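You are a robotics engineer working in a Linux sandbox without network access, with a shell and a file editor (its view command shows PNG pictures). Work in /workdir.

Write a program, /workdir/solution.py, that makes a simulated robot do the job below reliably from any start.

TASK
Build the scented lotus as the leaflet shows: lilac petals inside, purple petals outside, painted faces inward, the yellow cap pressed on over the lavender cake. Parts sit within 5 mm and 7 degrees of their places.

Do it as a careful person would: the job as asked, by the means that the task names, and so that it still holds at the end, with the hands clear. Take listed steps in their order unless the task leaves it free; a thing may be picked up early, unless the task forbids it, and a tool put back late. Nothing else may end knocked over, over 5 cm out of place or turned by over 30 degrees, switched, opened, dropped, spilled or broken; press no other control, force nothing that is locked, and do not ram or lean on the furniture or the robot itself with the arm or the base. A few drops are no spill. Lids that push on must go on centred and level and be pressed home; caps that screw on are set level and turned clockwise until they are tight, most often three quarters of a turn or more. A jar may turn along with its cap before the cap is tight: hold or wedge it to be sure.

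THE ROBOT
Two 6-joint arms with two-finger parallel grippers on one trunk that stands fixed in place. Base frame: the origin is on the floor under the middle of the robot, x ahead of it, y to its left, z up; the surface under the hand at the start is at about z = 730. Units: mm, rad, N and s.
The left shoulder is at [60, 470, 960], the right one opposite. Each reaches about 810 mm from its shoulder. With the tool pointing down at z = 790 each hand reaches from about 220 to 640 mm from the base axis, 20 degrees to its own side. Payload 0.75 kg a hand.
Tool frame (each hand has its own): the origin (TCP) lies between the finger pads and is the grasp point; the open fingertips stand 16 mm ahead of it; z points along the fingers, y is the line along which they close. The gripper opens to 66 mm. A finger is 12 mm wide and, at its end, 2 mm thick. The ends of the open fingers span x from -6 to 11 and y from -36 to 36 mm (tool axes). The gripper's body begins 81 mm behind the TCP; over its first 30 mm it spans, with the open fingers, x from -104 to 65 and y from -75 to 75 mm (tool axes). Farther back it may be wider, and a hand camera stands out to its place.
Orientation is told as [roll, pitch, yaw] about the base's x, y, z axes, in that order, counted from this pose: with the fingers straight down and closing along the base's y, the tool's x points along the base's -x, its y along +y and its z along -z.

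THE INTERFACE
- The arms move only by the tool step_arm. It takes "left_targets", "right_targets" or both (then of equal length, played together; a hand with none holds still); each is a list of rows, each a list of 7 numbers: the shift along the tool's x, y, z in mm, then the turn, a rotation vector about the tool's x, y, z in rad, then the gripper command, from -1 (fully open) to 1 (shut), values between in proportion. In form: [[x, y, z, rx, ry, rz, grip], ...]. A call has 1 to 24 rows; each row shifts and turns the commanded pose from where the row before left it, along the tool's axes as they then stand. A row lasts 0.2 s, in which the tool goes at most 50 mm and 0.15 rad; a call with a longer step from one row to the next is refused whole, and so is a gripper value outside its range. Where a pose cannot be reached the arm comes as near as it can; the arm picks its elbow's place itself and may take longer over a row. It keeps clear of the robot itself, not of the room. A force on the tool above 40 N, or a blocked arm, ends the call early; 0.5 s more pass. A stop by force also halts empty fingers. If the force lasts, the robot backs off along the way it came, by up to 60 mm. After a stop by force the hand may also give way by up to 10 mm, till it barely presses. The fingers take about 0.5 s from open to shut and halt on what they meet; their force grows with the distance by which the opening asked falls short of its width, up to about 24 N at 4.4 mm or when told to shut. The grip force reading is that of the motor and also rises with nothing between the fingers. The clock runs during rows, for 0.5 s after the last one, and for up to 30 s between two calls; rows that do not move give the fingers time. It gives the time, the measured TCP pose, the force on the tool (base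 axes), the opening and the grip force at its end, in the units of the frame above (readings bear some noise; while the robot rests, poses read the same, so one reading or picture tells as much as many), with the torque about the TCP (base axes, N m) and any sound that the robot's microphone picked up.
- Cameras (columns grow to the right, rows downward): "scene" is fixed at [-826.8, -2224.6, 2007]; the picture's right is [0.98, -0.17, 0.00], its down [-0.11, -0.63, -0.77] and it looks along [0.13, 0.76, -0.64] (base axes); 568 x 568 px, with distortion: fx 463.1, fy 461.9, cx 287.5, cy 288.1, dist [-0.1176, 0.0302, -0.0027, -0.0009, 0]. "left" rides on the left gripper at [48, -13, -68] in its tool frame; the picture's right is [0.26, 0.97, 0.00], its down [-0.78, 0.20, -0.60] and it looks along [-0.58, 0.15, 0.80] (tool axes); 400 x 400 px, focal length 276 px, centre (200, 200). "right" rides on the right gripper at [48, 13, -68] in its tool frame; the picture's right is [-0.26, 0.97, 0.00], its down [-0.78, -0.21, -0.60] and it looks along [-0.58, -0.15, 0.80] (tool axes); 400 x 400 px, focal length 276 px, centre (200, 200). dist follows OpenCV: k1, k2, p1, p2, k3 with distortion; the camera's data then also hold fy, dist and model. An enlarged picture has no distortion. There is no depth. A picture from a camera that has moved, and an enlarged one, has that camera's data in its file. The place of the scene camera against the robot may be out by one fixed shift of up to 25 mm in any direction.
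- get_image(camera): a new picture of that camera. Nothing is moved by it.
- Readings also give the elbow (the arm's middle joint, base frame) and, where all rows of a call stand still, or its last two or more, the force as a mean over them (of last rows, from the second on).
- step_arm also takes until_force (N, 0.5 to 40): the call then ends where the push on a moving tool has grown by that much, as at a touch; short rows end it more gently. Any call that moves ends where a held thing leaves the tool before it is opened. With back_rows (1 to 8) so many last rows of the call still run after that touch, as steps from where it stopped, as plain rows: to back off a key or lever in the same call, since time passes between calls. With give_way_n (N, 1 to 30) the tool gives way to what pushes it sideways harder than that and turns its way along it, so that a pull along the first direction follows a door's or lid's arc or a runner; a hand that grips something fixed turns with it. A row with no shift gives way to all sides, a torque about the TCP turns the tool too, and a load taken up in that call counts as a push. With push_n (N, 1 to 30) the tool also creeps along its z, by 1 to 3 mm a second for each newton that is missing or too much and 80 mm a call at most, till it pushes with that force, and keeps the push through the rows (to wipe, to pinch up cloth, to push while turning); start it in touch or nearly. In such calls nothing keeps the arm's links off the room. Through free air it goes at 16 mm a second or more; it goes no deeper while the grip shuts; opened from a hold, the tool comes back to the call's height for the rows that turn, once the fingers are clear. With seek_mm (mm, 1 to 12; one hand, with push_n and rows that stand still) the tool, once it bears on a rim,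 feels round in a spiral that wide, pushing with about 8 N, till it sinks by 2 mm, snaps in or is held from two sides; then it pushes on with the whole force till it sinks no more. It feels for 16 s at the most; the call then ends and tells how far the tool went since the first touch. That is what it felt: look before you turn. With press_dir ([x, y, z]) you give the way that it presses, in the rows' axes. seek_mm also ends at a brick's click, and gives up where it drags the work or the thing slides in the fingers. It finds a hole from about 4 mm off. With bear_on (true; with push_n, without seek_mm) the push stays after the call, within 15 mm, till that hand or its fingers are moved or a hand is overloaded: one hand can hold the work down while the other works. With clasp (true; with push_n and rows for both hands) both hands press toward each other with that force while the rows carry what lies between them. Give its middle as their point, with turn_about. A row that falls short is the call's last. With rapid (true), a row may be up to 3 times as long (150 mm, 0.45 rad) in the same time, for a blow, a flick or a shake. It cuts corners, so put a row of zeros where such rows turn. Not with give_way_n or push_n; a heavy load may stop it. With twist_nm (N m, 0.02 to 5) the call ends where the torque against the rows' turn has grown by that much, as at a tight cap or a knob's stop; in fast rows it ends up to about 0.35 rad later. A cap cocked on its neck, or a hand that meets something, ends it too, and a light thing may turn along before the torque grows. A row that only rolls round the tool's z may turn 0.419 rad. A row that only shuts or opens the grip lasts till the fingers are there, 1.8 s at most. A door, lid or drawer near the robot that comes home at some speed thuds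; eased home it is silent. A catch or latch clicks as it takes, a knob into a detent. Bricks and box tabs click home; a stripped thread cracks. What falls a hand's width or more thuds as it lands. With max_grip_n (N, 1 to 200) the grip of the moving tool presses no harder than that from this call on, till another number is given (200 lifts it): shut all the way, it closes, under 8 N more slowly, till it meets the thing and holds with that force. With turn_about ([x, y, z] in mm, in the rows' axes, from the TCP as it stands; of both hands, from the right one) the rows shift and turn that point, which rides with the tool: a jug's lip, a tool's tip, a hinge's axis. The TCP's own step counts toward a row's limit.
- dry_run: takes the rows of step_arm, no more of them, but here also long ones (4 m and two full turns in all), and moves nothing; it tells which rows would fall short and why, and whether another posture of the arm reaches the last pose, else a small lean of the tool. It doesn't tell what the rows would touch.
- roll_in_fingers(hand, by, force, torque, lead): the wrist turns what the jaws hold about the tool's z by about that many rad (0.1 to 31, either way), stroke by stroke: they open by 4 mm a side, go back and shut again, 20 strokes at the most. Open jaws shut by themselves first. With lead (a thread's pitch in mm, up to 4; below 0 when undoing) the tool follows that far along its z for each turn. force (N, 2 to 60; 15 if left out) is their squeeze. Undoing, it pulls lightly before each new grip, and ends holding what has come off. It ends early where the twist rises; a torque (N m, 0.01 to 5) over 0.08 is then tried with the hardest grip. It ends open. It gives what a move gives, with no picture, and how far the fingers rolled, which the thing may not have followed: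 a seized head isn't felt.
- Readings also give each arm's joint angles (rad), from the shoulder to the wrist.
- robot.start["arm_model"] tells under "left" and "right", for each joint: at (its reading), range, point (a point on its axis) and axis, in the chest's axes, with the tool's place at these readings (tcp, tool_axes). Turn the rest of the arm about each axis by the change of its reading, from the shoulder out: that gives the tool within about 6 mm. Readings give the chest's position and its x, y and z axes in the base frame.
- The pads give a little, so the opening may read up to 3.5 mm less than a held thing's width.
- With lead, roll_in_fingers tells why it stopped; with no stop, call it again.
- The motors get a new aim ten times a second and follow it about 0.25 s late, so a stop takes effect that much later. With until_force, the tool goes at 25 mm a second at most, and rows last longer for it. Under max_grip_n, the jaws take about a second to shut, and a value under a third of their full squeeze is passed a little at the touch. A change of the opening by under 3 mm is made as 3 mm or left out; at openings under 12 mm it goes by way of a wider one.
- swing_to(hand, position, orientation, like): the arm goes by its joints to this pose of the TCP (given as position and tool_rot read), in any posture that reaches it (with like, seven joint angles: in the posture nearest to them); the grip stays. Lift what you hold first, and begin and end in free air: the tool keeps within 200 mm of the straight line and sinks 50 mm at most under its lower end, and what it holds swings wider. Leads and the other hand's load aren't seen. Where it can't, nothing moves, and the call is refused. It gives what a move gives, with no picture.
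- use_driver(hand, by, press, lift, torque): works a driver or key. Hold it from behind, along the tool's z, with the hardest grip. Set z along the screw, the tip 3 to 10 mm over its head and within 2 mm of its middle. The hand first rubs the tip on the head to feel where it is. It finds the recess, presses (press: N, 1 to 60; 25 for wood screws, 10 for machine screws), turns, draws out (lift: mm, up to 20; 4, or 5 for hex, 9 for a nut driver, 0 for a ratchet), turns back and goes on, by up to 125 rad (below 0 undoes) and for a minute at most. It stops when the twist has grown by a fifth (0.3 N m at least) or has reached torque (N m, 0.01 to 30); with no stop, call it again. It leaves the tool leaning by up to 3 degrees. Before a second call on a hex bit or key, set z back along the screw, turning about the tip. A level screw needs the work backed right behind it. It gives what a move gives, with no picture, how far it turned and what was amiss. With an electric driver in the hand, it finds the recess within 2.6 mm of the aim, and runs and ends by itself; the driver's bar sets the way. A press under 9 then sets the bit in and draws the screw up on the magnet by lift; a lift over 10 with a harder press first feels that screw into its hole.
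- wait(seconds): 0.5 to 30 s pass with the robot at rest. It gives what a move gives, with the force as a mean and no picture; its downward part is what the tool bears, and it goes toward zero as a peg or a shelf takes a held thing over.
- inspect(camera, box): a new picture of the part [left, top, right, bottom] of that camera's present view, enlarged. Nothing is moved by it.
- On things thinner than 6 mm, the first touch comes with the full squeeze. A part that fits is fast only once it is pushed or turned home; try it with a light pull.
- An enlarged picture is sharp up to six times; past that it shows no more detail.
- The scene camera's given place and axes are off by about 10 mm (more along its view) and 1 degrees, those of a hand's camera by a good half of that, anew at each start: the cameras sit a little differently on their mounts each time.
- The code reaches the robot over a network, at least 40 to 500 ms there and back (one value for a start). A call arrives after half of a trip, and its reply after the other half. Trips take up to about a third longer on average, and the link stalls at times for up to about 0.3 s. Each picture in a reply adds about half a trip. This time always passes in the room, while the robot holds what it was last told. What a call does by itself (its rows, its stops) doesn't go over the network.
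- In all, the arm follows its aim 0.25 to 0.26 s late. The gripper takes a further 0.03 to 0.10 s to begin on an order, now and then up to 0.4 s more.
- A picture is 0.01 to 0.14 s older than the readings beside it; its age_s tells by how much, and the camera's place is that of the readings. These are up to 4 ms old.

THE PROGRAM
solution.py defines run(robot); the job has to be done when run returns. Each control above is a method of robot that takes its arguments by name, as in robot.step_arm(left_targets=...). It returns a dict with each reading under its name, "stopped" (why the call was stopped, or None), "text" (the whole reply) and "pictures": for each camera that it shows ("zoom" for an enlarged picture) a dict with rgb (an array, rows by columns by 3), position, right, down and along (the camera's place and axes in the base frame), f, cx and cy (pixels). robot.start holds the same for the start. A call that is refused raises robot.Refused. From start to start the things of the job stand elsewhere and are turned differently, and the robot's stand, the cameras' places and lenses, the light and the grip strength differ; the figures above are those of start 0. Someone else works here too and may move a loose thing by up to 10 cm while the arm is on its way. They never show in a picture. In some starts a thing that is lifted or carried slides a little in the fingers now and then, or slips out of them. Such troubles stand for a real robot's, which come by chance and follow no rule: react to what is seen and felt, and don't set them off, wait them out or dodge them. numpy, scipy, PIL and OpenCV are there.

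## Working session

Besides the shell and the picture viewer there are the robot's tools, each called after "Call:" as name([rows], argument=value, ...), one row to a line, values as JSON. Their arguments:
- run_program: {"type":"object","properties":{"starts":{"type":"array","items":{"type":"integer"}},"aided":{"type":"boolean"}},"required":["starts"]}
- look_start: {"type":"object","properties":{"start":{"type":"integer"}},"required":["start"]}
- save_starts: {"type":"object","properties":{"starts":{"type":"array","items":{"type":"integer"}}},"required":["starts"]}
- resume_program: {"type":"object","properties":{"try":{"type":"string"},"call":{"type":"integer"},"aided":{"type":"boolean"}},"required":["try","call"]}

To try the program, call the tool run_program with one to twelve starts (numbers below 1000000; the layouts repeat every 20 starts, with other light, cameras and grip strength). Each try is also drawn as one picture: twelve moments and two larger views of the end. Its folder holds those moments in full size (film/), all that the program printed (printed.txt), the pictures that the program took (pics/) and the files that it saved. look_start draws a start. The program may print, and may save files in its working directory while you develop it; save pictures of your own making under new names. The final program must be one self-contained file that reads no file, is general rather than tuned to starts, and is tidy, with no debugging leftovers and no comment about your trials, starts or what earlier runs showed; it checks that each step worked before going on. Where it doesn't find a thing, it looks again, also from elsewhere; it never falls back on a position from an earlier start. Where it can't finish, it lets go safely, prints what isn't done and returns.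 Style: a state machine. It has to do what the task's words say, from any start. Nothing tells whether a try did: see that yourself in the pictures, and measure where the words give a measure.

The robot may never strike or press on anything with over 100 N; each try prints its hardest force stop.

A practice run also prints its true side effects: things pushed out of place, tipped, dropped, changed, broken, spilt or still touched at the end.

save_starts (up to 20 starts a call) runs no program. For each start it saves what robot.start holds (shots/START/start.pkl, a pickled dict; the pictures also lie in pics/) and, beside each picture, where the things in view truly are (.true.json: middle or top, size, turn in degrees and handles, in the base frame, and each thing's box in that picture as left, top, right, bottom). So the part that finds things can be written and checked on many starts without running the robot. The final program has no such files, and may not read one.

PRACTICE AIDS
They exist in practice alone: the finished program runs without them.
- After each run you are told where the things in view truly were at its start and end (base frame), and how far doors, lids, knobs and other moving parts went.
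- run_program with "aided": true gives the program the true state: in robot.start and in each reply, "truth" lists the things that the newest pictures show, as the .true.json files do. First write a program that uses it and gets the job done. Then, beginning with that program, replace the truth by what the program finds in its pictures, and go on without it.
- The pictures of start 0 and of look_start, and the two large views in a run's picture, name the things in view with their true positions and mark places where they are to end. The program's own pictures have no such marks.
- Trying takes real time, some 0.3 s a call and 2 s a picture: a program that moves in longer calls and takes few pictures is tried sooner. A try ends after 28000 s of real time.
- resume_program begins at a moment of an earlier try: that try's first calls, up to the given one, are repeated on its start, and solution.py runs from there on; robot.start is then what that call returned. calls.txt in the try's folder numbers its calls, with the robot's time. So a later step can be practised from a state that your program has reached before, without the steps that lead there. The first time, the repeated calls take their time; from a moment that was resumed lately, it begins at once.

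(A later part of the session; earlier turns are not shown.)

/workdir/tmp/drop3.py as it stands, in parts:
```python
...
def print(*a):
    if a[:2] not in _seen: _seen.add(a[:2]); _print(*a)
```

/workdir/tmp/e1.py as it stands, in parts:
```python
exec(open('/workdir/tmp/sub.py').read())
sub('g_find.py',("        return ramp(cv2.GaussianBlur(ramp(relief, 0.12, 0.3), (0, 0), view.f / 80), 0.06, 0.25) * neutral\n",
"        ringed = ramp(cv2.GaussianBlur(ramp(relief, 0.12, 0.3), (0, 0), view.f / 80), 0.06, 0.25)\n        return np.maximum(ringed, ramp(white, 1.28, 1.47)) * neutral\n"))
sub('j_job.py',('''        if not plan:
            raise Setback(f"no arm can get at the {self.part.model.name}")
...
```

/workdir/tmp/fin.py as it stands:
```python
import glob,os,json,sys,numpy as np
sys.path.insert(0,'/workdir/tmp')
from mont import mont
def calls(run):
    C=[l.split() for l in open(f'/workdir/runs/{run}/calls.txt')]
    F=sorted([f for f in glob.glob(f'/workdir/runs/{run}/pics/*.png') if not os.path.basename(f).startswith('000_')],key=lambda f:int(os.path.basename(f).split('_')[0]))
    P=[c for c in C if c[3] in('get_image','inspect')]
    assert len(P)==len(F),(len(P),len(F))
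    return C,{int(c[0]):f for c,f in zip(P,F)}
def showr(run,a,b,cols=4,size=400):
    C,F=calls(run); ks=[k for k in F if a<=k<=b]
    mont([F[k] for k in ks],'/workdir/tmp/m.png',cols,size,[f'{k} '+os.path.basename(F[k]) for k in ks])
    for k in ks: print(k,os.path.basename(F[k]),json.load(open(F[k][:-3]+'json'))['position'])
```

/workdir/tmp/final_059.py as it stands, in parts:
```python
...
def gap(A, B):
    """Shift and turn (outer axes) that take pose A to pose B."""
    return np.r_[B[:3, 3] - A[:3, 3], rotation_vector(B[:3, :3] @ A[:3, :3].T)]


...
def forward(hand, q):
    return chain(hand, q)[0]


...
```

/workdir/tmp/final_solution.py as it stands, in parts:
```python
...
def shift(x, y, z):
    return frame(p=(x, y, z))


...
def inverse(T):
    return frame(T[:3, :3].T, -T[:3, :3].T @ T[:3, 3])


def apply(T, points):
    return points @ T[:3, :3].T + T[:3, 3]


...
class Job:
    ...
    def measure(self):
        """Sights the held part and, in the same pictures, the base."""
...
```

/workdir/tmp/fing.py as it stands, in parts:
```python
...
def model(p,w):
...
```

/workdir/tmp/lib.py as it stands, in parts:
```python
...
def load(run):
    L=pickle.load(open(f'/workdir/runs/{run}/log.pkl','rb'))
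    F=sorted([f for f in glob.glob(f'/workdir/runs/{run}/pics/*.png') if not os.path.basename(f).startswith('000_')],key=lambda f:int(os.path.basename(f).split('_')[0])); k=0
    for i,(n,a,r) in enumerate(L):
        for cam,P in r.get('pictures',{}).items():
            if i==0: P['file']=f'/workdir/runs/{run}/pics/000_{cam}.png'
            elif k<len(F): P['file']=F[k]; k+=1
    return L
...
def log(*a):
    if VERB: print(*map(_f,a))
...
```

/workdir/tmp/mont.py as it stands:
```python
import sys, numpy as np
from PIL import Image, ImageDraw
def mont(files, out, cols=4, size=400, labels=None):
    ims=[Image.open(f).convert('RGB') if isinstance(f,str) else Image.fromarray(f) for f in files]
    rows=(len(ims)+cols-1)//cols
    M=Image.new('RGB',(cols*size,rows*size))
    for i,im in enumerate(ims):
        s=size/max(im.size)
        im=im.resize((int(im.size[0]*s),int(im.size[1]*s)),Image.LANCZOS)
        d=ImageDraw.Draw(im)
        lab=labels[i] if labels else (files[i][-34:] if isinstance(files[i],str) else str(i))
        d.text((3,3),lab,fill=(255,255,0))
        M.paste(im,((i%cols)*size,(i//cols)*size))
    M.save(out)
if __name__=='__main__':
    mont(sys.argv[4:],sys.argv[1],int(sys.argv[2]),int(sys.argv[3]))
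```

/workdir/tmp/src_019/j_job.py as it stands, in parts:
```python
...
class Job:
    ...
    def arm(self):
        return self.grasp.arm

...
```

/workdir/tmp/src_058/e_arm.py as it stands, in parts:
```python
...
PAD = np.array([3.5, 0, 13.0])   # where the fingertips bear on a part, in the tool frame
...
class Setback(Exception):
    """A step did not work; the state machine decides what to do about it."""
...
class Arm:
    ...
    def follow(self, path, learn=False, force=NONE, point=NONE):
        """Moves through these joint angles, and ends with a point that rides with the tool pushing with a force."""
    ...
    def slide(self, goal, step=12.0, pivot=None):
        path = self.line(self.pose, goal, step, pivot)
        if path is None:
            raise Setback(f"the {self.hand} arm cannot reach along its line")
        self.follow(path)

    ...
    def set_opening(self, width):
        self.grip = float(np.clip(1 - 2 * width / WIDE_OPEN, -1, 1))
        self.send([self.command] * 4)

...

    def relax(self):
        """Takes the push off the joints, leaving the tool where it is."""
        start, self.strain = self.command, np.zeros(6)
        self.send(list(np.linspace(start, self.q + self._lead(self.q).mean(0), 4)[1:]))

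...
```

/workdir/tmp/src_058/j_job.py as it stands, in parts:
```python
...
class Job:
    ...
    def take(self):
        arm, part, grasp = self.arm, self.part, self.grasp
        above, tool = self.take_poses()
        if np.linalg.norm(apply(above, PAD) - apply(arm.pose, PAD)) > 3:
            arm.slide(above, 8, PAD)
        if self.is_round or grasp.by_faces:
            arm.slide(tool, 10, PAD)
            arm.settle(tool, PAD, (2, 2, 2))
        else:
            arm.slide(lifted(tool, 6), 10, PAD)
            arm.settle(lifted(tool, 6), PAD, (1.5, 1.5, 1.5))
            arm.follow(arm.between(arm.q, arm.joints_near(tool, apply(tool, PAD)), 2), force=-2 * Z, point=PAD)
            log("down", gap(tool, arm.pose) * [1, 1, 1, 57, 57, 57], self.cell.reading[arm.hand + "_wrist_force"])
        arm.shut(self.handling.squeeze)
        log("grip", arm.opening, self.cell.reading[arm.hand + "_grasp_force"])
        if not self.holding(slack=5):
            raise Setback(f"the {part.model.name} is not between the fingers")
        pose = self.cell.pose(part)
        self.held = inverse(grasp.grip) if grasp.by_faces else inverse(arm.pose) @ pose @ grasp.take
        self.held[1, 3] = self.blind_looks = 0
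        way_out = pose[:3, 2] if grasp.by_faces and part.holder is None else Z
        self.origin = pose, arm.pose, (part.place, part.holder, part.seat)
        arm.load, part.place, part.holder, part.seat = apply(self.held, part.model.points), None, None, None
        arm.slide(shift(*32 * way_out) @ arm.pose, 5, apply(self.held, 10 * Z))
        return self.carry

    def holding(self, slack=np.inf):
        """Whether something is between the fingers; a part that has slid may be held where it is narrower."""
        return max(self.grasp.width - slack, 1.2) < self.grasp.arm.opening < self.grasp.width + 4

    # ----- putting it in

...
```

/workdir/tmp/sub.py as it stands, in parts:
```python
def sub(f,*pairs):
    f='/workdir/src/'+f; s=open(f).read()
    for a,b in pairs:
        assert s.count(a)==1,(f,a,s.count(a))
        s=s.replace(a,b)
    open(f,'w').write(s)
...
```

Call:
resume_program(try="060_start303", call=347)

```text
start 303: the program ran to its end; ended at 736 s after 0 calls; force stops 0; side effects: none; picture: runs/064_start303/film.png
truly, at the start (base frame, mm): scent cup middle [288.0, 85.0, 752.0], turned 139.0 degrees; lavender cake middle [363.0, 182.0, 754.0], turned 166.0 degrees; lilac petal middle [308.0, 255.0, 810.0], turned -90.0 degrees; lilac petal middle [368.0, 292.0, 810.0], turned -90.0 degrees; lilac petal middle [428.0, 329.0, 810.0], turned -90.0 degrees; lilac petal middle [488.0, 366.0, 810.0], turned -90.0 degrees; lilac petal middle [548.0, 403.0, 810.0], turned -90.0 degrees; purple petal middle [301.0, -195.0, 825.0], turned -90.0 degrees; purple petal middle [361.0, -232.0, 825.0], turned -90.0 degrees; purple petal middle [421.0, -269.0, 825.0], turned -90.0 degrees; purple petal middle [481.0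, -306.0, 825.0], turned -90.0 degrees; purple petal middle [541.0, -343.0, 825.0], turned -90.0 degrees; flower heart cap middle [575.0, -206.0, 754.0], turned -27.0 degrees; lotus base middle [465.0, 30.0, 764.0], turned -90.0 degrees; grey craft board middle [430.0, 30.0, 744.0], turned -90.0 degrees
truly, at the end (base frame, mm): lilac petal middle [413.0, 0.0, 833.0], turned 126.0 degrees; lilac petal middle [475.0, -20.0, 833.0], turned -162.0 degrees; lilac petal middle [513.0, 32.0, 833.0], turned -90.0 degrees; lilac petal middle [474.0, 85.0, 833.0], turned -18.0 degrees; lilac petal middle [551.0, 403.0, 810.0], turned -90.0 degrees; purple petal middle [298.0, -195.0, 825.0], turned -90.0 degrees; purple petal middle [358.0, -232.0, 825.0], turned -90.0 degrees; purple petal middle [418.0, -269.0, 825.0], turned -90.0 degrees; purple petal middle [478.0, -306.0, 825.0], turned -90.0 degrees; purple petal middle [538.0, -343.0, 825.0], turned -90.0 degrees; flower heart cap middle [457.0, 32.0, 798.0], turned 96.0 degrees; lotus base middle [458.0, 32.0, 764.0], turned -18.0 degrees; grey craft board middle [430.0, 30.0, 744.0], turned -90.0 degrees; scented lotus leaflet middle [768.0, 36.0, 863.0], turned -78.0 degrees
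{'left_position': [544.3, 406.7, 819.1], 'left_tool_rot': [0.107, -0.021, 1.817], 'left_wrist_force': [2.3, -0.4, 2.5], 'left_torque': [-0.02, 0.14, 0.0], 'left_grip_width': 34.0, 'left_grasp_force': 0.1, 'left_joint angles': [0.122, 0.707, 0.0, 1.318, 0.021, 1.223, 1.93], 'left_elbow': [298.0, 440.9, 1148.9], "left joints allow a turn about the tool's z of": [4.887, -1.047]}
```

Call:
resume_program(try="060_start303", call=346)

```text
start 303: the program ran to its end; ended at 733 s after 0 calls; force stops 0; side effects: none; picture: runs/065_start303/film.png
truly, at the start (base frame, mm): scent cup middle [288.0, 85.0, 752.0], turned 139.0 degrees; lavender cake middle [363.0, 182.0, 754.0], turned 166.0 degrees; lilac petal middle [308.0, 255.0, 810.0], turned -90.0 degrees; lilac petal middle [368.0, 292.0, 810.0], turned -90.0 degrees; lilac petal middle [428.0, 329.0, 810.0], turned -90.0 degrees; lilac petal middle [488.0, 366.0, 810.0], turned -90.0 degrees; lilac petal middle [548.0, 403.0, 810.0], turned -90.0 degrees; purple petal middle [301.0, -195.0, 825.0], turned -90.0 degrees; purple petal middle [361.0, -232.0, 825.0], turned -90.0 degrees; purple petal middle [421.0, -269.0, 825.0], turned -90.0 degrees; purple petal middle [481.0, -306.0, 825.0], turned -90.0 degrees; purple petal middle [541.0, -343.0, 825.0], turned -90.0 degrees; flower heart cap middle [575.0, -206.0, 754.0], turned -27.0 degrees; lotus base middle [465.0, 30.0, 764.0], turned -90.0 degrees; grey craft board middle [430.0, 30.0, 744.0], turned -90.0 degrees
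truly, at the end (base frame, mm): lilac petal middle [413.0, 0.0, 833.0], turned 126.0 degrees; lilac petal middle [475.0, -20.0, 833.0], turned -162.0 degrees; lilac petal middle [513.0, 32.0, 833.0], turned -90.0 degrees; lilac petal middle [474.0, 85.0, 833.0], turned -18.0 degrees; lilac petal middle [551.0, 403.0, 810.0], turned -90.0 degrees; purple petal middle [298.0, -195.0, 825.0], turned -90.0 degrees; purple petal middle [358.0, -232.0, 825.0], turned -90.0 degrees; purple petal middle [418.0, -269.0, 825.0], turned -90.0 degrees; purple petal middle [478.0, -306.0, 825.0], turned -90.0 degrees; purple petal middle [538.0, -343.0, 825.0], turned -90.0 degrees; flower heart cap middle [457.0, 32.0, 798.0], turned 96.0 degrees; lotus base middle [458.0, 32.0, 764.0], turned -18.0 degrees; grey craft board middle [430.0, 30.0, 744.0], turned -90.0 degrees; scented lotus leaflet middle [768.0, 36.0, 863.0], turned -78.0 degrees
{'left_position': [555.4, 407.6, 912.2], 'left_tool_rot': [0.117, -0.007, 1.793], 'left_wrist_force': [-7.7, 0.3, -0.4], 'left_torque': [0.06, 0.01, -0.04], 'left_grip_width': 34.0, 'left_grasp_force': 0.1, 'left_joint angles': [0.113, 0.639, 0.0, 1.115, 0.031, 1.501, 1.901], 'left_elbow': [285.0, 443.9, 1164.9], "left joints allow a turn about the tool's z of": [4.887, -1.047]}
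```

```bash
cd /workdir && cp tmp/final_059.py solution.py && cat > tmp/q.py <<'E'
exec(open('/workdir/tmp/lib.py').read())
np.set_printoptions(precision=2,suppress=True,linewidth=200)
rows=[]
for d in sorted(glob.glob('runs/05[4-7]_*')):
    run=os.path.basename(d)
    if not os.path.exists(d+'/moves.pkl'): continue
    L=pickle.load(open(d+'/log.pkl','rb')); M=pickle.load(open(d+'/moves.pkl','rb'))
    for m in M:
        if m['state']=='take' and m['load']:
            h=m['hand']; r=L[m['n']][2]; p=L[m['n']-1][2]
            if r[h+'_grip_width']>6: continue
            e=gap(forward(h,m['q1']),forward(h,m['path'][-1]))
            rows.append((e[2],run,m['n'],h,e[:3],p[h+'_torque'],p[h+'_wrist_force'],r[h+'_wrist_force'],r[h+'_torque']))
rows.sort(key=lambda r:-r[0])
print(len(rows),np.percentile([r[0] for r in rows],[0,5,50,95,99,100]))
for r in rows[:10]: print(*r[1:])
print(np.percentile([abs(r[5][2]) for r in rows],[50,90,95,99,100]))
rows.sort(key=lambda r:-abs(r[5][2]))
for r in rows[:10]: print(*r[1:])
E
python3 tmp/q.py; sed -n 1,242p src/i_sense.py
```

```text
485 [-7.19 -2.59 -0.84  0.97  1.75  2.02]
054_start217 764 right [0.54 0.64 2.02] [-0.12, 0.09, 0.0] [1.0, 0.5, 6.0] [1.0, 1.2, -4.2] [0.09, -0.14, -0.03]
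055_start237 667 right [-0.12 -1.01  2.  ] [-0.02, 0.25, 0.0] [2.8, 3.1, 8.1] [1.2, 0.8, -4.2] [0.01, -0.14, 0.02]
054_start221 609 left [0.43 1.74 1.9 ] [0.01, 0.16, 0.0] [1.5, 0.1, 6.9] [0.0, -0.3, -4.8] [0.02, -0.27, 0.01]
057_start274 410 left [-0.01  1.13  1.8 ] [0.07, 0.21, 0.01] [3.9, -1.1, 7.2] [0.7, 0.4, -3.3] [-0.03, -0.23, 0.04]
056_start257 756 right [ 0.19 -0.25  1.78] [-0.05, 0.08, 0.05] [-0.9, -0.3, 6.0] [0.6, 1.6, -3.6] [0.05, -0.16, 0.02]
055_start237 598 right [ 0.57 -0.44  1.75] [-0.07, 0.29, -0.06] [3.0, 4.1, 9.4] [0.7, -0.2, -4.6] [0.09, -0.18, 0.0]
054_start217 697 right [-0.57 -0.41  1.65] [0.1, 0.16, 0.0] [-0.2, 1.4, 7.3] [0.6, 0.4, -3.4] [0.05, -0.16, 0.05]
057_start266 659 right [1.4  1.25 1.6 ] [0.01, -0.19, 0.0] [1.9, 0.4, -0.1] [-0.3, -0.2, -4.9] [-0.01, -0.1, -0.03]
056_start252 367 left [-0.67  1.53  1.53] [0.04, 0.22, 0.05] [-0.8, 0.5, 6.0] [0.5, 0.5, -4.9] [0.04, -0.21, -0.04]
055_start237 419 left [0.53 1.9  1.43] [-0.18, 0.24, 0.06] [4.5, -0.3, 7.9] [-0.1, -0.4, -4.8] [0.05, -0.15, -0.01]
[0.03 0.07 0.08 0.1  0.12]
056_start243 452 left [-0.36 -1.22 -1.39] [0.15, 0.07, -0.12] [6.7, 0.2, 8.1] [-1.0, 0.6, -4.6] [-0.03, -0.18, 0.06]
054_start224 258 left [0.42 1.32 0.41] [0.1, 0.21, -0.11] [2.3, -1.9, 11.0] [-1.8, 0.3, -5.6] [-0.02, -0.18, -0.01]
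054_start221 799 right [-0.8  -0.52 -0.33] [0.13, -0.15, 0.11] [-4.6, -1.1, 3.3] [0.0, 0.5, -5.2] [0.09, -0.22, 0.02]
056_start238 589 right [-0.43 -0.13  0.77] [0.05, 0.0, 0.1] [-1.5, -0.2, 6.6] [-1.0, -0.3, -4.2] [0.08, -0.22, 0.02]
057_start269 521 right [-0.29 -0.48 -0.53] [-0.03, -0.04, 0.1] [-2.7, -1.6, 3.5] [-0.4, 0.3, -5.2] [0.11, -0.22, 0.01]
055_start229 288 left [ 0.86  1.13 -0.87] [0.07, 0.22, 0.1] [3.1, -1.2, 9.8] [-1.2, 1.3, -5.0] [-0.04, -0.26, -0.03]
054_start223 265 left [-1.1  -1.67 -1.73] [0.08, 0.1, -0.1] [1.1, -1.0, 7.0] [-0.7, 1.5, -4.8] [-0.04, -0.1, 0.07]
057_start277 446 left [-0.35  1.16  0.97] [-0.06, 0.18, 0.09] [4.2, -0.2, 6.1] [-0.1, 0.2, -4.5] [0.04, -0.22, -0.04]
057_start267 401 left [-1.32 -0.2   0.16] [-0.04, 0.21, 0.09] [2.8, -0.5, 8.5] [-0.8, -0.2, -5.5] [0.03, -0.2, -0.01]
056_start239 606 right [-0.27 -0.39 -0.25] [0.04, 0.19, -0.09] [3.7, 1.0, 7.6] [-1.3, -0.3, -5.0] [0.07, -0.25, 0.03]


# ------------------------------------------------------------------ seeing

def spread_about(pivot, pose, axes, sizes):
    """Covariance of a pose that may shift along, and turn about, the given axes through a pivot."""
    carry = np.block([[axes, -skew(pose[:3, 3] - pivot) @ axes], [np.zeros((3, 3)), axes]])
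    return carry @ np.diag(np.square(sizes)) @ carry.T


def level_pose(pose, level):
    return shift(pose[0, 3], pose[1, 3], level) @ turn(Z, heading(pose[:, 0]))


def base_spread(view, pose, loose):
    return about_eye(view, pose, 2.5, 0.008) + np.diag([loose ** 2, loose ** 2, 0, 0, 0, (loose / 80) ** 2])


def same_way(pose, before):
    """Of the five poses in which the base looks the same, the one turned least from the one before."""
    return pose @ turn(Z, rad(72) * round(wrap(heading(before[:, 0]) - heading(pose[:, 0])) / rad(72)))


def fit_base(cell, views, bodies=(), loose=5):
    """The fit of the base near its known pose; the parts and the given bodies may hide some of it."""
    hidden = cell.screen(extra=bodies)
    fit = Fit(views[:1], BASE, cell.base, base_spread(views[0], cell.base, loose), [loose, 0.7 * loose, 4, 3, 2, 1.5, 1], hidden, 1.5)
    fit = Fit(views, BASE, fit.pose, base_spread(views[0], fit.pose, 2), [1, 0.7, 0.5, 0.35], hidden, 1.5)
    log("base", fit.match, fit.count, gap(cell.base, fit.pose) * [1, 1, 1, 57, 57, 57])
    return fit


def sight_base(cell, views, bodies=(), loose=5):
    """The base's pose as this camera sees it; the cell's record of it is brought up to date."""
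    fit = fit_base(cell, views, bodies, loose)
    cell.base_lost = fit.match < 0.5
    if cell.base_lost:
        raise Setback("the base is not where it was")
    cell.base = level_pose(fit.pose, cell.rig.level)
    return fit.pose


class Panorama:
    """Pairs of a wide and a close view from several sides, newest first, all set to agree on where the base stands."""

    def __init__(self, cell):
        self.cell, self.views, self.base = cell, [], None

    def add(self, arm, points):
        pair = [arm.look(), arm.zoom(points)]
        base = sight_base(self.cell, pair)
        for view in self.views:
            view.pose = base @ inverse(self.base) @ view.pose
        self.views, self.base = pair + self.views, base


def evidence(fit):
    return (fit.match - 0.4) * np.sqrt(fit.count)


def overlap(view, mask, model, pose):
    """How well a round part's outline and the patch of its colour agree, from 0 to 1."""
    body = np.zeros(mask.shape, np.float32)
    cv2.fillConvexPoly(body, cv2.convexHull(view.project(apply(pose, model.skin[..., :3].reshape(-1, 3))).round().astype(np.int32)), 1)
    return (body * mask * view.free).sum() / ((np.maximum(body, mask) * view.free).sum() + 1)


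def focus_on(view, model):
    """Lets only the edges on and next to the patch of the part's colour count; tells that patch."""
    patch = cv2.morphologyEx(colour_mask(view, model), cv2.MORPH_CLOSE, np.ones((int(view.f / 40) | 1,) * 2))
    view.focus = 0.1 + 0.9 * cv2.GaussianBlur(cv2.dilate(patch, np.ones((9, 9))), (0, 0), 1.5)
    return patch


def sight_held(arm, views, model, held, hidden, edge_on=()):
    """The pose of the held part in the tool frame, or None if it does not show.

    The fingers keep a petal in their plane, so only edge-on views may tell how it stands out of it."""
    tool, flat = arm.pose, isinstance(model, Petal)
    sizes = [3, 0.6, 3, 0.02, 0.05, 0.02] if flat else [2, 0.4, 2.5, 0.02, 0.05, 0.02]

    def refine(pictures, guess, scales, sizes):
        return Fit(pictures, model, guess, spread_about(apply(tool, PAD), guess, tool[:3, :3], sizes), scales, hidden, 4)

    def attempt(across, along, twist):
        guess = tool @ shift(across, 0, along) @ about(PAD, twist * Y) @ held
        loose = [4, 0.05, 4, 0.001, 0.06, 0.001] if edge_on else sizes
        return refine(views, refine(views[:1], guess, [3, 2, 1.5, 1, 0.7], loose).pose, [1, 0.7, 0.5], loose)

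    def merit(fit):
        return evidence(fit) + sum(6 * overlap(view, patch, model, fit.pose) for view, patch in zip(views, patches))

    patches = [focus_on(view, model) for view in views if model is CAKE]
    best = attempt(0, 0, 0)
    move = gap(held, inverse(tool) @ best.pose)
    log("held", best.match, best.count, move * [1, 1, 1, 57, 57, 57])
    if best.match < 0.7 or np.linalg.norm(move[:3]) > 5 or np.linalg.norm(move[3:]) > 0.06:
        slips = product((0, -8, 8), (0, 10, -10, 20, 32, 44), (0, -0.15, 0.15, -0.35, 0.35)) if flat else \
            product((0, -5, 5), (0, 6), (0, -0.2, 0.2, -0.4, 0.4, -0.65, 0.65))
        best = max((attempt(*slip) for slip in slips), key=merit)
        log("held again", best.match, best.count, gap(held, inverse(tool) @ best.pose) * [1, 1, 1, 57, 57, 57])
    final = refine([*views, *edge_on], best.pose, [1.5, 1, 0.7, 0.5, 0.3][0 if edge_on else 2:], sizes)
    log("held final", final.match, final.count, gap(inverse(tool) @ best.pose, inverse(tool) @ final.pose) * [1, 1, 1, 57, 57, 57])
    return inverse(tool) @ final.pose if min(best.match, final.match - 0.05) > 0.4 else None


def squared(model, pose):
    """A loose part's pose, made plumb or level where it nearly is."""
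    axis = pose[:3, 2 if model in SEATS else 0]
    ideal = max((Z, -Z, unit(axis * [1, 1, 0])), key=lambda way: way @ axis)
    nearly = ideal @ axis > np.cos(rad(8 if model in SEATS else 6.5))
    return about(apply(pose, model.middle), swing(axis, ideal)) @ pose if nearly else pose


def sight_posture(cell, views, part, middle):
    """The fit of a round part that stands or lies in any way near a point."""
    model, hidden, fits = part.model, cell.screen([part]), []
    masks = [colour_mask(view, model) for view in views]
    rings = ((90, 1), (65, 6), (33, 9), (0, 12), (-40, 8), (-89, 1))
    for axis in (direction(2 * np.pi * k / count, rad(elevation)) for elevation, count in rings for k in range(count)):
        guess = frame(rotation(swing(Z, axis)), middle - axis * model.length / 2)
        fit = Fit(views, model, guess, spread_about(middle, guess, np.eye(3), [6] * 3 + [0.15] * 3), [4, 3, 2, 1.5, 1, 0.7], hidden, 4)
        shape = np.mean([overlap(view, mask, model, fit.pose) for view, mask in zip(views, masks)])
        fits.append((fit.match + shape * (model is not CUP), fit))
    log("posture", *[(s, f.match, f.count, f.pose[:3, 2]) for s, f in sorted(fits, key=lambda e: -e[0])[:6]])
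    return max(fits, key=lambda entry: entry[0])[1]


def sight_loose(cell, views, part):
    """The fit of a part that stands or lies near its known pose on the board."""
    middle, tilt = apply(part.place, part.model.middle), 0.015 if part.place[2, 2] > 0.999 else 0.05
    spread = spread_about(middle, part.place, np.eye(3), [5, 5, 2.5, tilt, tilt, tilt])
    fit = Fit(views[:1], part.model, part.place, spread, [3, 2.5, 2, 1.5, 1, 0.7], cell.screen([part]), 3)
    return Fit(views, part.model, fit.pose, spread, [1, 0.7, 0.5], cell.screen([part]), 3)


def sight_stand(cell, views, part):
    """The best fit of a petal together with its holder, and the petal's seat in it."""
    holder, hidden = cell.holders[part.holder], cell.screen([part])
    back = turn(Z, np.pi * (holder[:3, 0] @ part.place[:3, 0] < 0))
    spread = [6, 6, 2, 0.012, 0.012, 0.08]
    options = [(Fit(views, stand, holder @ back @ shift(x, y, 0), spread, [3, 2, 1.5, 1], hidden, 3), stand.seat)
               for stand in (Stand(part.model, lean) for lean in (-0.1, -0.05, 0, 0.05, 0.1))
               for x, y in product((0, -7, 7, -14, 14), (0, -9, 9))]
    return max(options, key=lambda option: evidence(option[0]))


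def sight_holder(cell, views, index, bodies):
    """The pose of an empty holder as this camera sees it."""
    pose, hidden = cell.holders[index], cell.screen(extra=bodies)
    fits = [Fit(views, HOLDER, pose @ shift(x, y, 0), [4, 4, 2, 0.01, 0.01, 0.05], [3, 2, 1.5, 1, 0.7, 0.5], hidden, 2)
            for x, y in product((0, -5, 5), repeat=2)]
    fit = max(fits, key=evidence)
    log("holder", fit.match, fit.count, gap(pose, fit.pose) * [1, 1, 1, 57, 57, 57])
    if fit.match < 0.5:
        raise Setback("the holder is not where it was")
    return fit.pose


def looks_empty(view, seat, hidden):
    """Whether the picture shows the green of the base where a petal in this seat would leave its socket."""
    sight = unit(apply(inverse(seat), view.eye))
    points = apply(seat, np.array(list(product([2 * np.sign(sight[0])], (-6, -3, 0, 3, 6), (21, 23, 25)))))
    points = points[view.shows(points) & ~hidden(points, view.eye)]
    return abs(sight[0]) > 0.35 and len(points) > 5 and sample(greenness(view), view.project(points)).mean() > 0.5


def sight_seated(cell, views, part, base):
    """The best fit of a part at, above or beside its seat, and its pose against the seat."""
    seat, hidden, fits = base @ part.seat, cell.screen([part], [(BASE, base)]), []
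    offsets = [(0, 0, rise) for rise in np.arange(0, HANDLING[part.model].travel + 2, 4.0)]
    if part.model not in SEATS and looks_empty(views[1 % len(views)], seat, hidden):
        offsets = product((-9, 9), (-5, 0, 5), (-6, 0))
    for offset in offsets:
        guess = seat @ shift(*offset)
        spread = spread_about(apply(guess, 10 * Z), guess, seat[:3, :3], [0.7, 0.7, 3, 0.05, 0.05, 0.03])
        fit = Fit(views[:1], part.model, guess, spread, [3, 2, 1.5, 1], hidden, 3)
        fit = Fit(views, part.model, fit.pose, spread, [1, 0.7, 0.5], hidden, 3)
        fits.append((fit.match - 0.002 * max(offset[2], 0), fit))
    best = max(fits, key=lambda entry: entry[0])[1]
    log("seated", part.model.name, best.match, best.count, gap(np.eye(4), inverse(seat) @ best.pose) * [1, 1, 1, 57, 57, 57])
    return best, inverse(seat) @ best.pose


def sight_lean(cell, views, part, base):
    """The angle by which a seated petal leans to one side."""
    seat, pivot, hidden = base @ part.seat, 10 * Z, cell.screen([part], [(BASE, base)])
    spread = spread_about(apply(seat, pivot), seat, seat[:3, :3], [0.3, 0.3, 1, 0.04, 0.02, 0.02])
    fit = Fit(views, part.model, seat @ about(pivot, 0.055 * Y), spread, [3, 2, 1.5, 1, 0.7, 0.5], hidden, 3)
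    middle = apply(inverse(seat) @ fit.pose, part.model.middle) - pivot
    log("lean", part.model.name, round(heading(seat[:, 0]) * 57.3), fit.match, fit.count, middle)
    return np.arctan2(-middle[1], middle[2]) if fit.match > 0.55 else 0.0


def is_home(model, error, slack=1.0):
    """Whether a part that stands so against its seat sits home."""
    aside, rise, tilt = np.hypot(*error[:2, 3]), error[2, 3], np.arccos(np.clip(error[2, 2], -1, 1))
    return aside < 3.5 * slack and rise < (2 if model is CAP else 3.6) * slack and tilt < rad(5.5) * slack


def petal_agreement(cell, view, base):
    """How well the petals built in would cover petal colour in the picture if the base stood so, in coarse steps."""
    points = [apply(base @ part.seat, part.model.points) for part in cell.riders() if part.model not in SEATS]
    return round(6 * mask_share([view], [colour_mask(view, LILAC)], np.vstack(points)[None])[0]) if points else 0


def showing(views, model, pose):
    return [view for view in views if view.shows(apply(pose, model.points)).mean() > 0.6]


def find_petals(cell, views, grid):
    """Models and poses of the petals that stand in holders, the surest first."""
    found = []
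    for model, pose, score in standing_candidates(views, grid):
        seen = showing(views, model, pose)
        fit = Fit(seen, model, pose, [8, 8, 2, 0.06, 0.06, 0.3], [5, 4, 3, 2, 1.5, 1], contrast=3)
        if fit.match > 0.48 and np.linalg.norm((fit.pose - cell.base)[:2, 3]) > BASE.RADIUS + 20:
            painted = sum(mask_share([view], [colour_mask(view, model)], apply(fit.pose, model.points)[None])[0] *
                          unit(fit.pose[:3, 3] - view.eye) for view in seen)
            found.append((score + 2 * fit.match, model, fit.pose @ turn(Z, np.pi * (painted @ fit.pose[:3, 0] < 0))))
    found.sort(key=lambda f: -f[0])
    chosen = []
    for _, model, pose in found:
        if all(np.linalg.norm((pose - other)[:2, 3]) > 30 for _, other in chosen):
            chosen.append((model, pose))
    return chosen


def find_fallen(cell, views, model, grid):
    """The pose of a petal that lies on the board or is propped up on something, or None."""
    fits = []
    for view, (other, pose) in product(views, cell.standing()):
        view.cover(apply(pose, other.points))
    for pose in fallen_candidates(views, model, grid):
        middle = apply(pose, model.middle)
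        for end, tilt in product((0, np.pi), (0, -0.2, 0.2)):
            guess = about(middle, end * Z) @ about(middle, tilt * pose[:3, 1]) @ pose
            spread = spread_about(middle, guess, np.eye(3), [8, 8, 6, 0.12, 0.12, 0.12])
            fits.append(Fit(views, model, guess, spread, [5, 4, 3, 2, 1.5, 1, 0.7], contrast=3))
    log("fallen", *[(f.match, f.count, apply(f.pose, model.middle), f.pose[:3, 0]) for f in sorted(fits, key=lambda f: -f.match)[:3]])
    best = max(fits, key=evidence, default=None)
    return squared(model, best.pose) if best and best.match > 0.55 else None
```

```bash
cd /workdir && cat > tmp/q.py <<'E'
exec(open('tmp/fin.py').read())
for run in ('059_start285','060_start317','060_start309','059_start280'):
    C,F=calls(run)
    # a setback in measure(): pictures followed by recover's anchor, one move, then carry again
    s=''.join({'swing_to':'W','step_arm':'s','get_image':'g','inspect':'i'}.get(c[3],'?') for c in C)
    import re
    print(run,[(m.start()+1,m.group()) for m in re.finditer('giiW',s)], [m.start()+1 for m in re.finditer('ggiW',s)])
    if run.endswith('280'): print(s)
E
python3 tmp/q.py
```

```text
059_start285 [(483, 'giiW')] []
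060_start317 [(550, 'giiW')] []
060_start309 [(687, 'giiW')] []
059_start280 [] []
WgWgsgissgissgisssgisgisgisWsgsgsgsgsWsgsgsgsgsWsgisgiWssgisssssgissssgisWsssssssWssgisgiWssgisssssgissssgisssWssgiWsgisgiWssgissssgissssssWssgisWsgisgiWsgisssssssgissssssssssWssgisWssgssssssssWssgiisssssgiisssssWssgisWssgsssssssssgsWssgssssssssWssgiissssssgiisssssgiisssssWssgisWsgsssssssssgsWssgssssssWssgiisssssssgiisssssWssgisWsgsssssssssgsWssgssssssWssgiissssssgiisssssWssgisWsgsssssssssgsWssgssssssWssgiissssssgiisssssWssgisWssgsssssssWsgiisssssssgiissssWssssgiWsssgsssssssssgWsssgsssssssWssgiisssssgiisssssWsssgiWsssgsssssssssgWsssgsssssssWsgiissssssgiissssWsssgiWsssgsssssssssgWsssgsssssssWssgiisssssgiisssssWsssgiWsssgsssssssssgWsssgsssssssWssgiisssssssgiisssssWsssgissWsgisWsgis
```

```bash
cd /workdir && cat > tmp/q.py <<'E'
exec(open('tmp/fin.py').read())
fs=[];lb=[]
for run,n in (('059_start285',483),('060_start317',550),('060_start309',687)):
    C,F=calls(run); ks=[k for k in F if k>=n]
    prev=[k for k in F if k<n][-1]
    for k in [prev]+ks[:1]+ks[2:3]+ks[3:4]+ks[5:6]:
        fs.append(F[k]); lb.append(f'{run[-3:]} call {k}')
    print(run,[' '.join(c) for c in C[n-6:n+14]])
mont(fs,'tmp/m.png',5,330,lb)
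E
python3 tmp/q.py
```

```text
059_start285 ['478 1113.8 s step_arm', '479 1116.0 s step_arm', '480 1117.9 s step_arm', '481 1119.4 s step_arm', '482 1121.0 s step_arm', '483 1121.4 s get_image', '484 1122.0 s inspect', '485 1122.8 s inspect', '486 1128.7 s swing_to', '487 1130.8 s step_arm', '488 1136.2 s step_arm', '489 1138.3 s step_arm', '490 1139.6 s swing_to', '491 1145.6 s step_arm', '492 1148.5 s step_arm', '493 1148.9 s get_image', '494 1149.5 s inspect', '495 1150.3 s inspect', '496 1152.8 s step_arm', '497 1154.7 s step_arm']
060_start317 ['545 1212.5 s step_arm', '546 1214.5 s step_arm', '547 1216.3 s step_arm', '548 1217.7 s step_arm', '549 1219.1 s step_arm', '550 1219.4 s get_image', '551 1219.8 s inspect', '552 1220.5 s inspect', '553 1222.0 s swing_to', '554 1224.0 s step_arm', '555 1229.8 s step_arm', '556 1231.8 s step_arm', '557 1233.8 s step_arm', '558 1235.0 s swing_to', '559 1240.8 s step_arm', '560 1242.8 s step_arm', '561 1243.2 s get_image', '562 1243.6 s inspect', '563 1244.2 s inspect', '564 1246.8 s step_arm']
060_start309 ['682 1363.1 s step_arm', '683 1364.9 s step_arm', '684 1366.5 s step_arm', '685 1367.7 s step_arm', '686 1368.9 s step_arm', '687 1369.0 s get_image', '688 1369.1 s inspect', '689 1369.4 s inspect', '690 1374.5 s swing_to', '691 1376.3 s step_arm', '692 1380.4 s step_arm', '693 1382.2 s step_arm', '694 1383.1 s swing_to', '695 1388.7 s step_arm', '696 1390.1 s step_arm', '697 1390.1 s get_image', '698 1390.3 s inspect', '699 1390.5 s inspect', '700 1392.7 s step_arm', '701 1394.1 s step_arm']
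```

View /workdir/tmp/m.png

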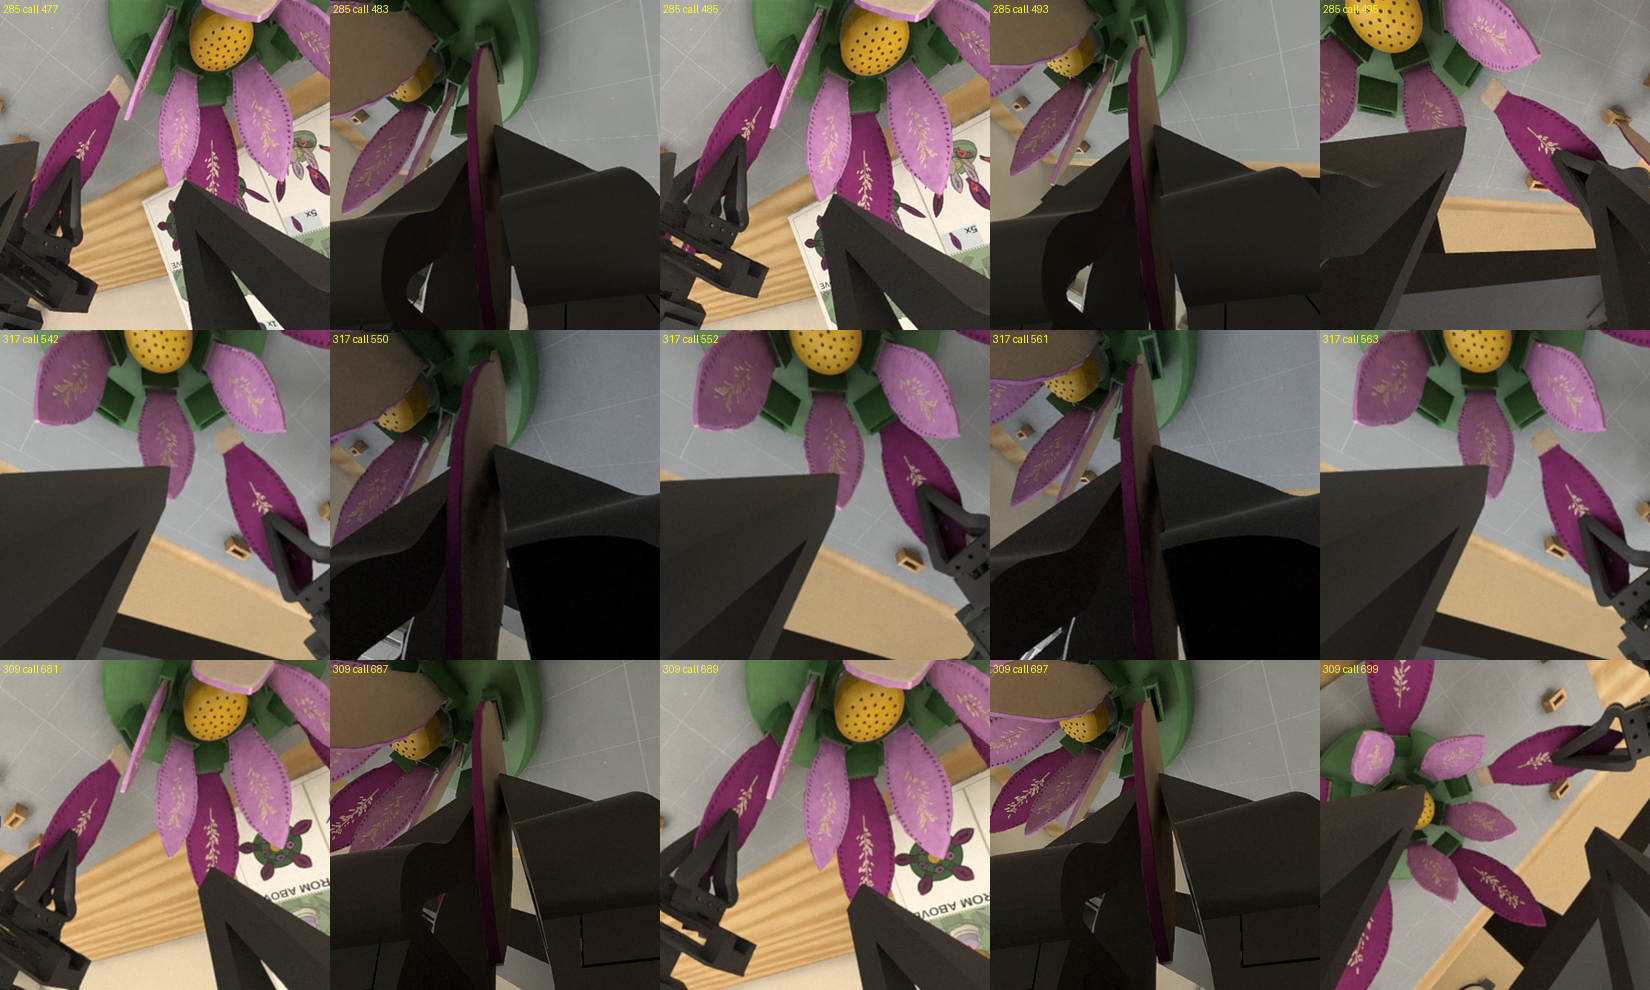

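```bash
cd /workdir && grep -B5 "does not show" runs/05[4-7]*/trace.txt | cut -c1-170 | head -60; python3 - <<'E'
import glob,re,numpy as np
R=[]
for f in glob.glob('/workdir/runs/05[4-7]*/trace.txt'):
    L=open(f).read().split('\n'); st=None
    for i,l in enumerate(L):
        if ' == ' in l: st=l.split()[2:4]
        m=re.match(r'\d+ held (again )?([\d.]+) (\d+)',l)
        if m and st[0]=='press' and st[1] in('purple','lilac') and 'final' in L[i+1]: R.append((st[1],float(m[2]),int(m[3])))
for k in('lilac','purple'):
    a=np.array([r[1:] for r in R if r[0]==k]); print(k,len(a),np.percentile(a[:,0],[0,1,5,50]),np.percentile(a[:,1],[0,1,5,25,50]))
E
sed -n 60,172p src/f_cell.py
```

```text
runs/056_start257/trace.txt-109 == recover lavender cake t=227
runs/056_start257/trace.txt-111 == choose lavender cake t=230
runs/056_start257/trace.txt-111 == carry lavender cake t=230
runs/056_start257/trace.txt-113 == align lavender cake t=238
runs/056_start257/trace.txt-115 base 0.76 715 [-0.1 -2.1 -1.3  0.1  0.4  0. ]
runs/056_start257/trace.txt:115 SETBACK the lavender cake does not show in the hand
lilac 245 [0.56   0.6388 0.72   0.8   ] [22.   23.32 55.2  63.   65.  ]
purple 242 [0.52   0.5464 0.6105 0.81  ] [37.   48.82 55.05 60.25 65.  ]
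        return [part for part in self.parts if self.pose(part) is None]

    def is_taken(self, seat, parts):
        return any(np.linalg.norm((part.seat - seat)[:3, 3]) < 25 for part in parts if isinstance(part.model, Petal))

    def add_petal(self, model, pose):
        """Notes a petal seen standing in a holder, unless it is known already or none of its kind is missing."""
        distances = [np.linalg.norm((pose - holder)[:2, 3]) for holder in self.holders]
        index = int(np.argmin(distances)) if min(distances, default=99) < 30 else len(self.holders)
        part = next((part for part in self.missing() if part.model is model), None)
        if part is not None and index < PETAL_COUNT and index not in [other.holder for other in self.parts]:
            part.place, part.holder = pose, index
            self.holders[index:index + 1] = [level_pose(pose, self.rig.level)]

    def obstacles(self, ignore=()):
        """Points on everything known. Parts, sockets (by number) and the 'disc' can be left out."""
        groups = [self.leaflet] + [apply(pose, model.points) for model, pose in self.standing(ignore)]
        groups += [apply(pose, HOLDER.points) for pose in self.holders]
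        if self.base is not None:
            pieces = [("disc", BASE.disc_points), *enumerate(BASE.socket_points)]
            groups += [apply(self.base, points) for name, points in pieces if name not in ignore]
        return np.vstack(groups)

    def screen(self, ignore=(), extra=()):
        """A function that tells which points the parts (and extra bodies) hide from an eye."""
        bodies = [(model, inverse(pose)) for model, pose in [*self.standing(ignore), *extra]]

        def hidden(points, eye):
            covered = np.zeros(len(points), bool)
            for model, back in bodies:
                covered |= model.covers(apply(back, points), apply(back, eye))
            return covered
        return hidden


def calibrate_mount(arm, picture):
    """Finds the camera's true place on the hand from the fingers in its picture."""
    view, fingers = View(picture, MOUNT[arm.hand]), Fingers(arm.opening)
    edges = fingers.edges(None)
    _, _, normals, side = image_normals(view, edges)
    outward = 3 * normals * side[:, None]
    shifts = np.mgrid[-18:19, -12:13, -18:19:2].reshape(3, -1).T
    pixels = view.project(edges[None, ::2, :3] + shifts[:, None])
    shade = cv2.GaussianBlur(np.log(view.channels[..., 0] + 15), (0, 0), 1.0)
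    score = np.clip(sample(shade, pixels + outward[::2]) - sample(shade, pixels - outward[::2]), -0.3, 0.5).mean(1)
    fit = Fit([view], fingers, shift(*shifts[score.argmax()]), [6] * 3 + [0.008] * 3, [1, 0.7, 0.5, 0.3, 0.2])
    if fit.match < 0.6:
        return False
    mount = inverse(fit.pose) @ MOUNT[arm.hand]
    carry = np.block([[np.eye(3), skew(mount[:3, 3])], [np.zeros((3, 3)), np.eye(3)]])
    covariance = np.linalg.inv(fit.info + 1e-6 * np.eye(6)) + np.diag([0.15] * 3 + [0.002] * 3) ** 2
    arm.cell.rig.add_mount(arm.hand, mount, carry.T @ np.linalg.inv(covariance) @ carry)
    return True


def greenness(view):
    r, g, b = np.moveaxis(cv2.GaussianBlur(view.rgb, (0, 0), 1.2), 2, 0) + 4
    return np.clip((g / np.maximum(r, b) - 1.08) / 0.12, 0, 1)


def spot_base(views, level):
    """The middle of a green disc of the base's size, and how well it shows."""
    grid = np.mgrid[100:900:5, -500:500:5].transpose(1, 2, 0)
    points = np.dstack([grid, np.full(grid.shape[:2], level + BASE.FLOOR)])
    votes = sum(view.shows(points) * (2 * sample(greenness(view), view.project(points)) - 1) for view in views)
    radius = 5 * np.hypot(*np.mgrid[-25:26, -25:26])
    kernel = np.where(radius < BASE.RADIUS, 1.0, -0.5 * (radius < 125)) / (radius < BASE.RADIUS).sum()
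    score = cv2.filter2D(np.clip(votes, -1, 1), -1, kernel, borderType=cv2.BORDER_CONSTANT)
    score -= cv2.filter2D(np.clip(votes, -1, 0), -1, np.minimum(kernel, 0), borderType=cv2.BORDER_CONSTANT) * 0.7
    best = np.unravel_index(score.argmax(), score.shape)
    return np.r_[grid[best], level], score[best]


def base_outline(pose):
    return apply(pose, np.vstack([circle(BASE.RADIUS, z, (0, 0), (0, 0), count=12)[:, :3] for z in (0, 45)]))


def about_eye(view, pose, slide, swing):
    """Covariance of a thing's seeming pose when the camera's own place and aim are unsure."""
    carry = np.block([[np.eye(3), -skew(pose[:3, 3] - view.eye)], [np.zeros((3, 3)), np.eye(3)]])
    return carry @ np.diag([slide ** 2] * 3 + [swing ** 2] * 3) @ carry.T


def search_base(view, level, hidden=None):
    """The base's pose in one picture, with nothing known beforehand."""
    centre, score = spot_base([view], level)
    if score < 0.35:
        return None
    spread = about_eye(view, shift(*centre), 15, 0.05) + np.diag([0, 0, 0, 0, 0, 0.01])
    fits = [Fit([view], BASE, shift(*centre) @ turn(Z, rad(a)), spread, [7, 5, 4, 3, 2, 1.5, 1], hidden) for a in range(0, 72, 12)]
    return max(fits, key=lambda fit: fit.match)


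def calibrate_on_base(arm, view):
    """Finds the base in the view, measures it on an enlarged picture and hands that to the calibration."""
    rig, fit = arm.cell.rig, None
    if any(sighting[0] == arm.hand for sighting in rig.sightings):
        fit = Fit([view], BASE, rig.base(), about_eye(view, rig.base(), 10, 0.04), [6, 5, 4, 3, 2, 1.5, 1])
    if fit is None or fit.match < 0.55:
        fit = search_base(view, rig.level)
    if fit is None or fit.match < 0.5:
        return False
    pose = same_way(fit.pose, rig.base()) if rig.places else fit.pose
    close = arm.zoom(base_outline(pose))
    fit = Fit([close], BASE, pose, about_eye(close, pose, 10, 0.04), [1.5, 1, 0.7, 0.5, 0.35])
    log("calib", arm.hand, fit.match, fit.pose[:3, 3])
    if fit.match < 0.5:
        return False
    if not rig.places:
        rig.new_place(fit.pose)
    covariance = np.linalg.inv(fit.info + 1e-6 * np.eye(6)) + np.diag([0.2] * 3 + [0.0015] * 3) ** 2
    rig.add_sighting(arm.hand, arm.q, inverse(close.pose) @ fit.pose, covariance)
    return True
```

```bash
cd /workdir && cat > tmp/q.py <<'E'
exec(open('/workdir/tmp/sub.py').read())
sub('e_arm.py',
('''    def relax(self):
''','''    def untwist(self):
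        """Rolls the hand with the twist of a gripped thing that cannot turn, till that twist is gone."""
        def twist():
            return self.cell.reading[self.hand + "_torque"] @ self.pose[:3, 2]

        way = np.sign(twist())
        for least in (0.18, 0.06, 0.06):
            if way * twist() < least:
                return
            log("untwist", twist(), self.opening)
            self.follow([self.q + np.r_[np.zeros(5), SIDE[self.hand] * way * angle] for angle in (0.02, 0.04)])

    def relax(self):
'''))
sub('j_job.py',
('''        pose = self.cell.pose(part)
        self.held = inverse(grasp.grip) if''','''        if grasp.by_faces:
            arm.untwist()
        pose = self.cell.pose(part)
        self.held = inverse(grasp.grip) if'''),
('''        arm.slide(shift(*32 * way_out) @ arm.pose, 5, apply(self.held, 10 * Z))
        return self.carry
''','''        arm.slide(shift(*32 * way_out) @ arm.pose, 5, apply(self.held, 10 * Z))
        log("rose", (arm.pose @ self.held - self.origin[1] @ self.held)[:3, 3] @ way_out, self.cell.reading[arm.hand + "_torque"])
        if ((arm.pose - self.origin[1]) @ self.held)[:3, 3] @ way_out < 20:
            arm.slide(self.origin[1], 5, PAD)
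            arm.set_opening(grasp.opening)
            raise Setback(f"the {part.model.name} sticks")
        return self.carry
'''))
E
python3 tmp/q.py && ./build.sh && cat > tmp/q.py <<'E'
exec(open('/workdir/tmp/lib.py').read())
rows=[]
for d in sorted(glob.glob('runs/05[4-7]_*')):
    if not os.path.exists(d+'/moves.pkl'): continue
    L=pickle.load(open(d+'/log.pkl','rb')); M=pickle.load(open(d+'/moves.pkl','rb'))
    for m in M:
        if m['state']=='take' and m['load']:
            h=m['hand']; r=L[m['n']][2]; p=L[m['n']-1][2]
            a,b=forward(h,m['q0']),forward(h,m['q1'])
            rows.append((r[h+'_grip_width']>6,(apply(b,PAD)-apply(a,PAD))[2],np.array(p[h+'_torque'])@a[:3,2]))
R=np.array(rows,float)
for k in (0,1): print(k,(R[:,0]==k).sum(),np.percentile(R[R[:,0]==k,1],[0,1,50,100]),np.percentile(abs(R[R[:,0]==k,2]),[50,95,99,100]))
E
python3 tmp/q.py; python3 tmp/smoke.py 057_start263 2>&1 | tail -3
```

```text
2648 solution.py
0 485 [26.   29.63 32.89 39.2 ] [0.02 0.07 0.09 0.13]
1 158 [28.56 29.44 33.13 36.9 ] [0.02 0.06 0.08 0.09]
54 scen approach ('l', 1.3, 61.0) 8 | 89 lave approach ('l', 0.5, 49.0) 6 | 124 yell approach ('r', 1.4, 66.0) 3 | 149 lila approach ('l', 0.5, 34.0) 0 | 203 lila approach ('l', 0.8, 34.0) 0 | 252 lila approach ('l', 1.0, 34.0) 0 | 302 lila approach ('l', 1.2, 34.0) 0 | 351 lila approach ('l', 0.4, 34.0) 0 | 393 purp approach ('r', 1.9, 34.0) 0 | 444 purp approach ('r', 2.5, 34.0) 0 | 496 purp approach ('r', 2.2, 34.0) 0 | 550 purp approach ('r', 2.1, 34.0) 0 | 601 purp approach ('r', 0.4, 34.0) 0 | 
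```

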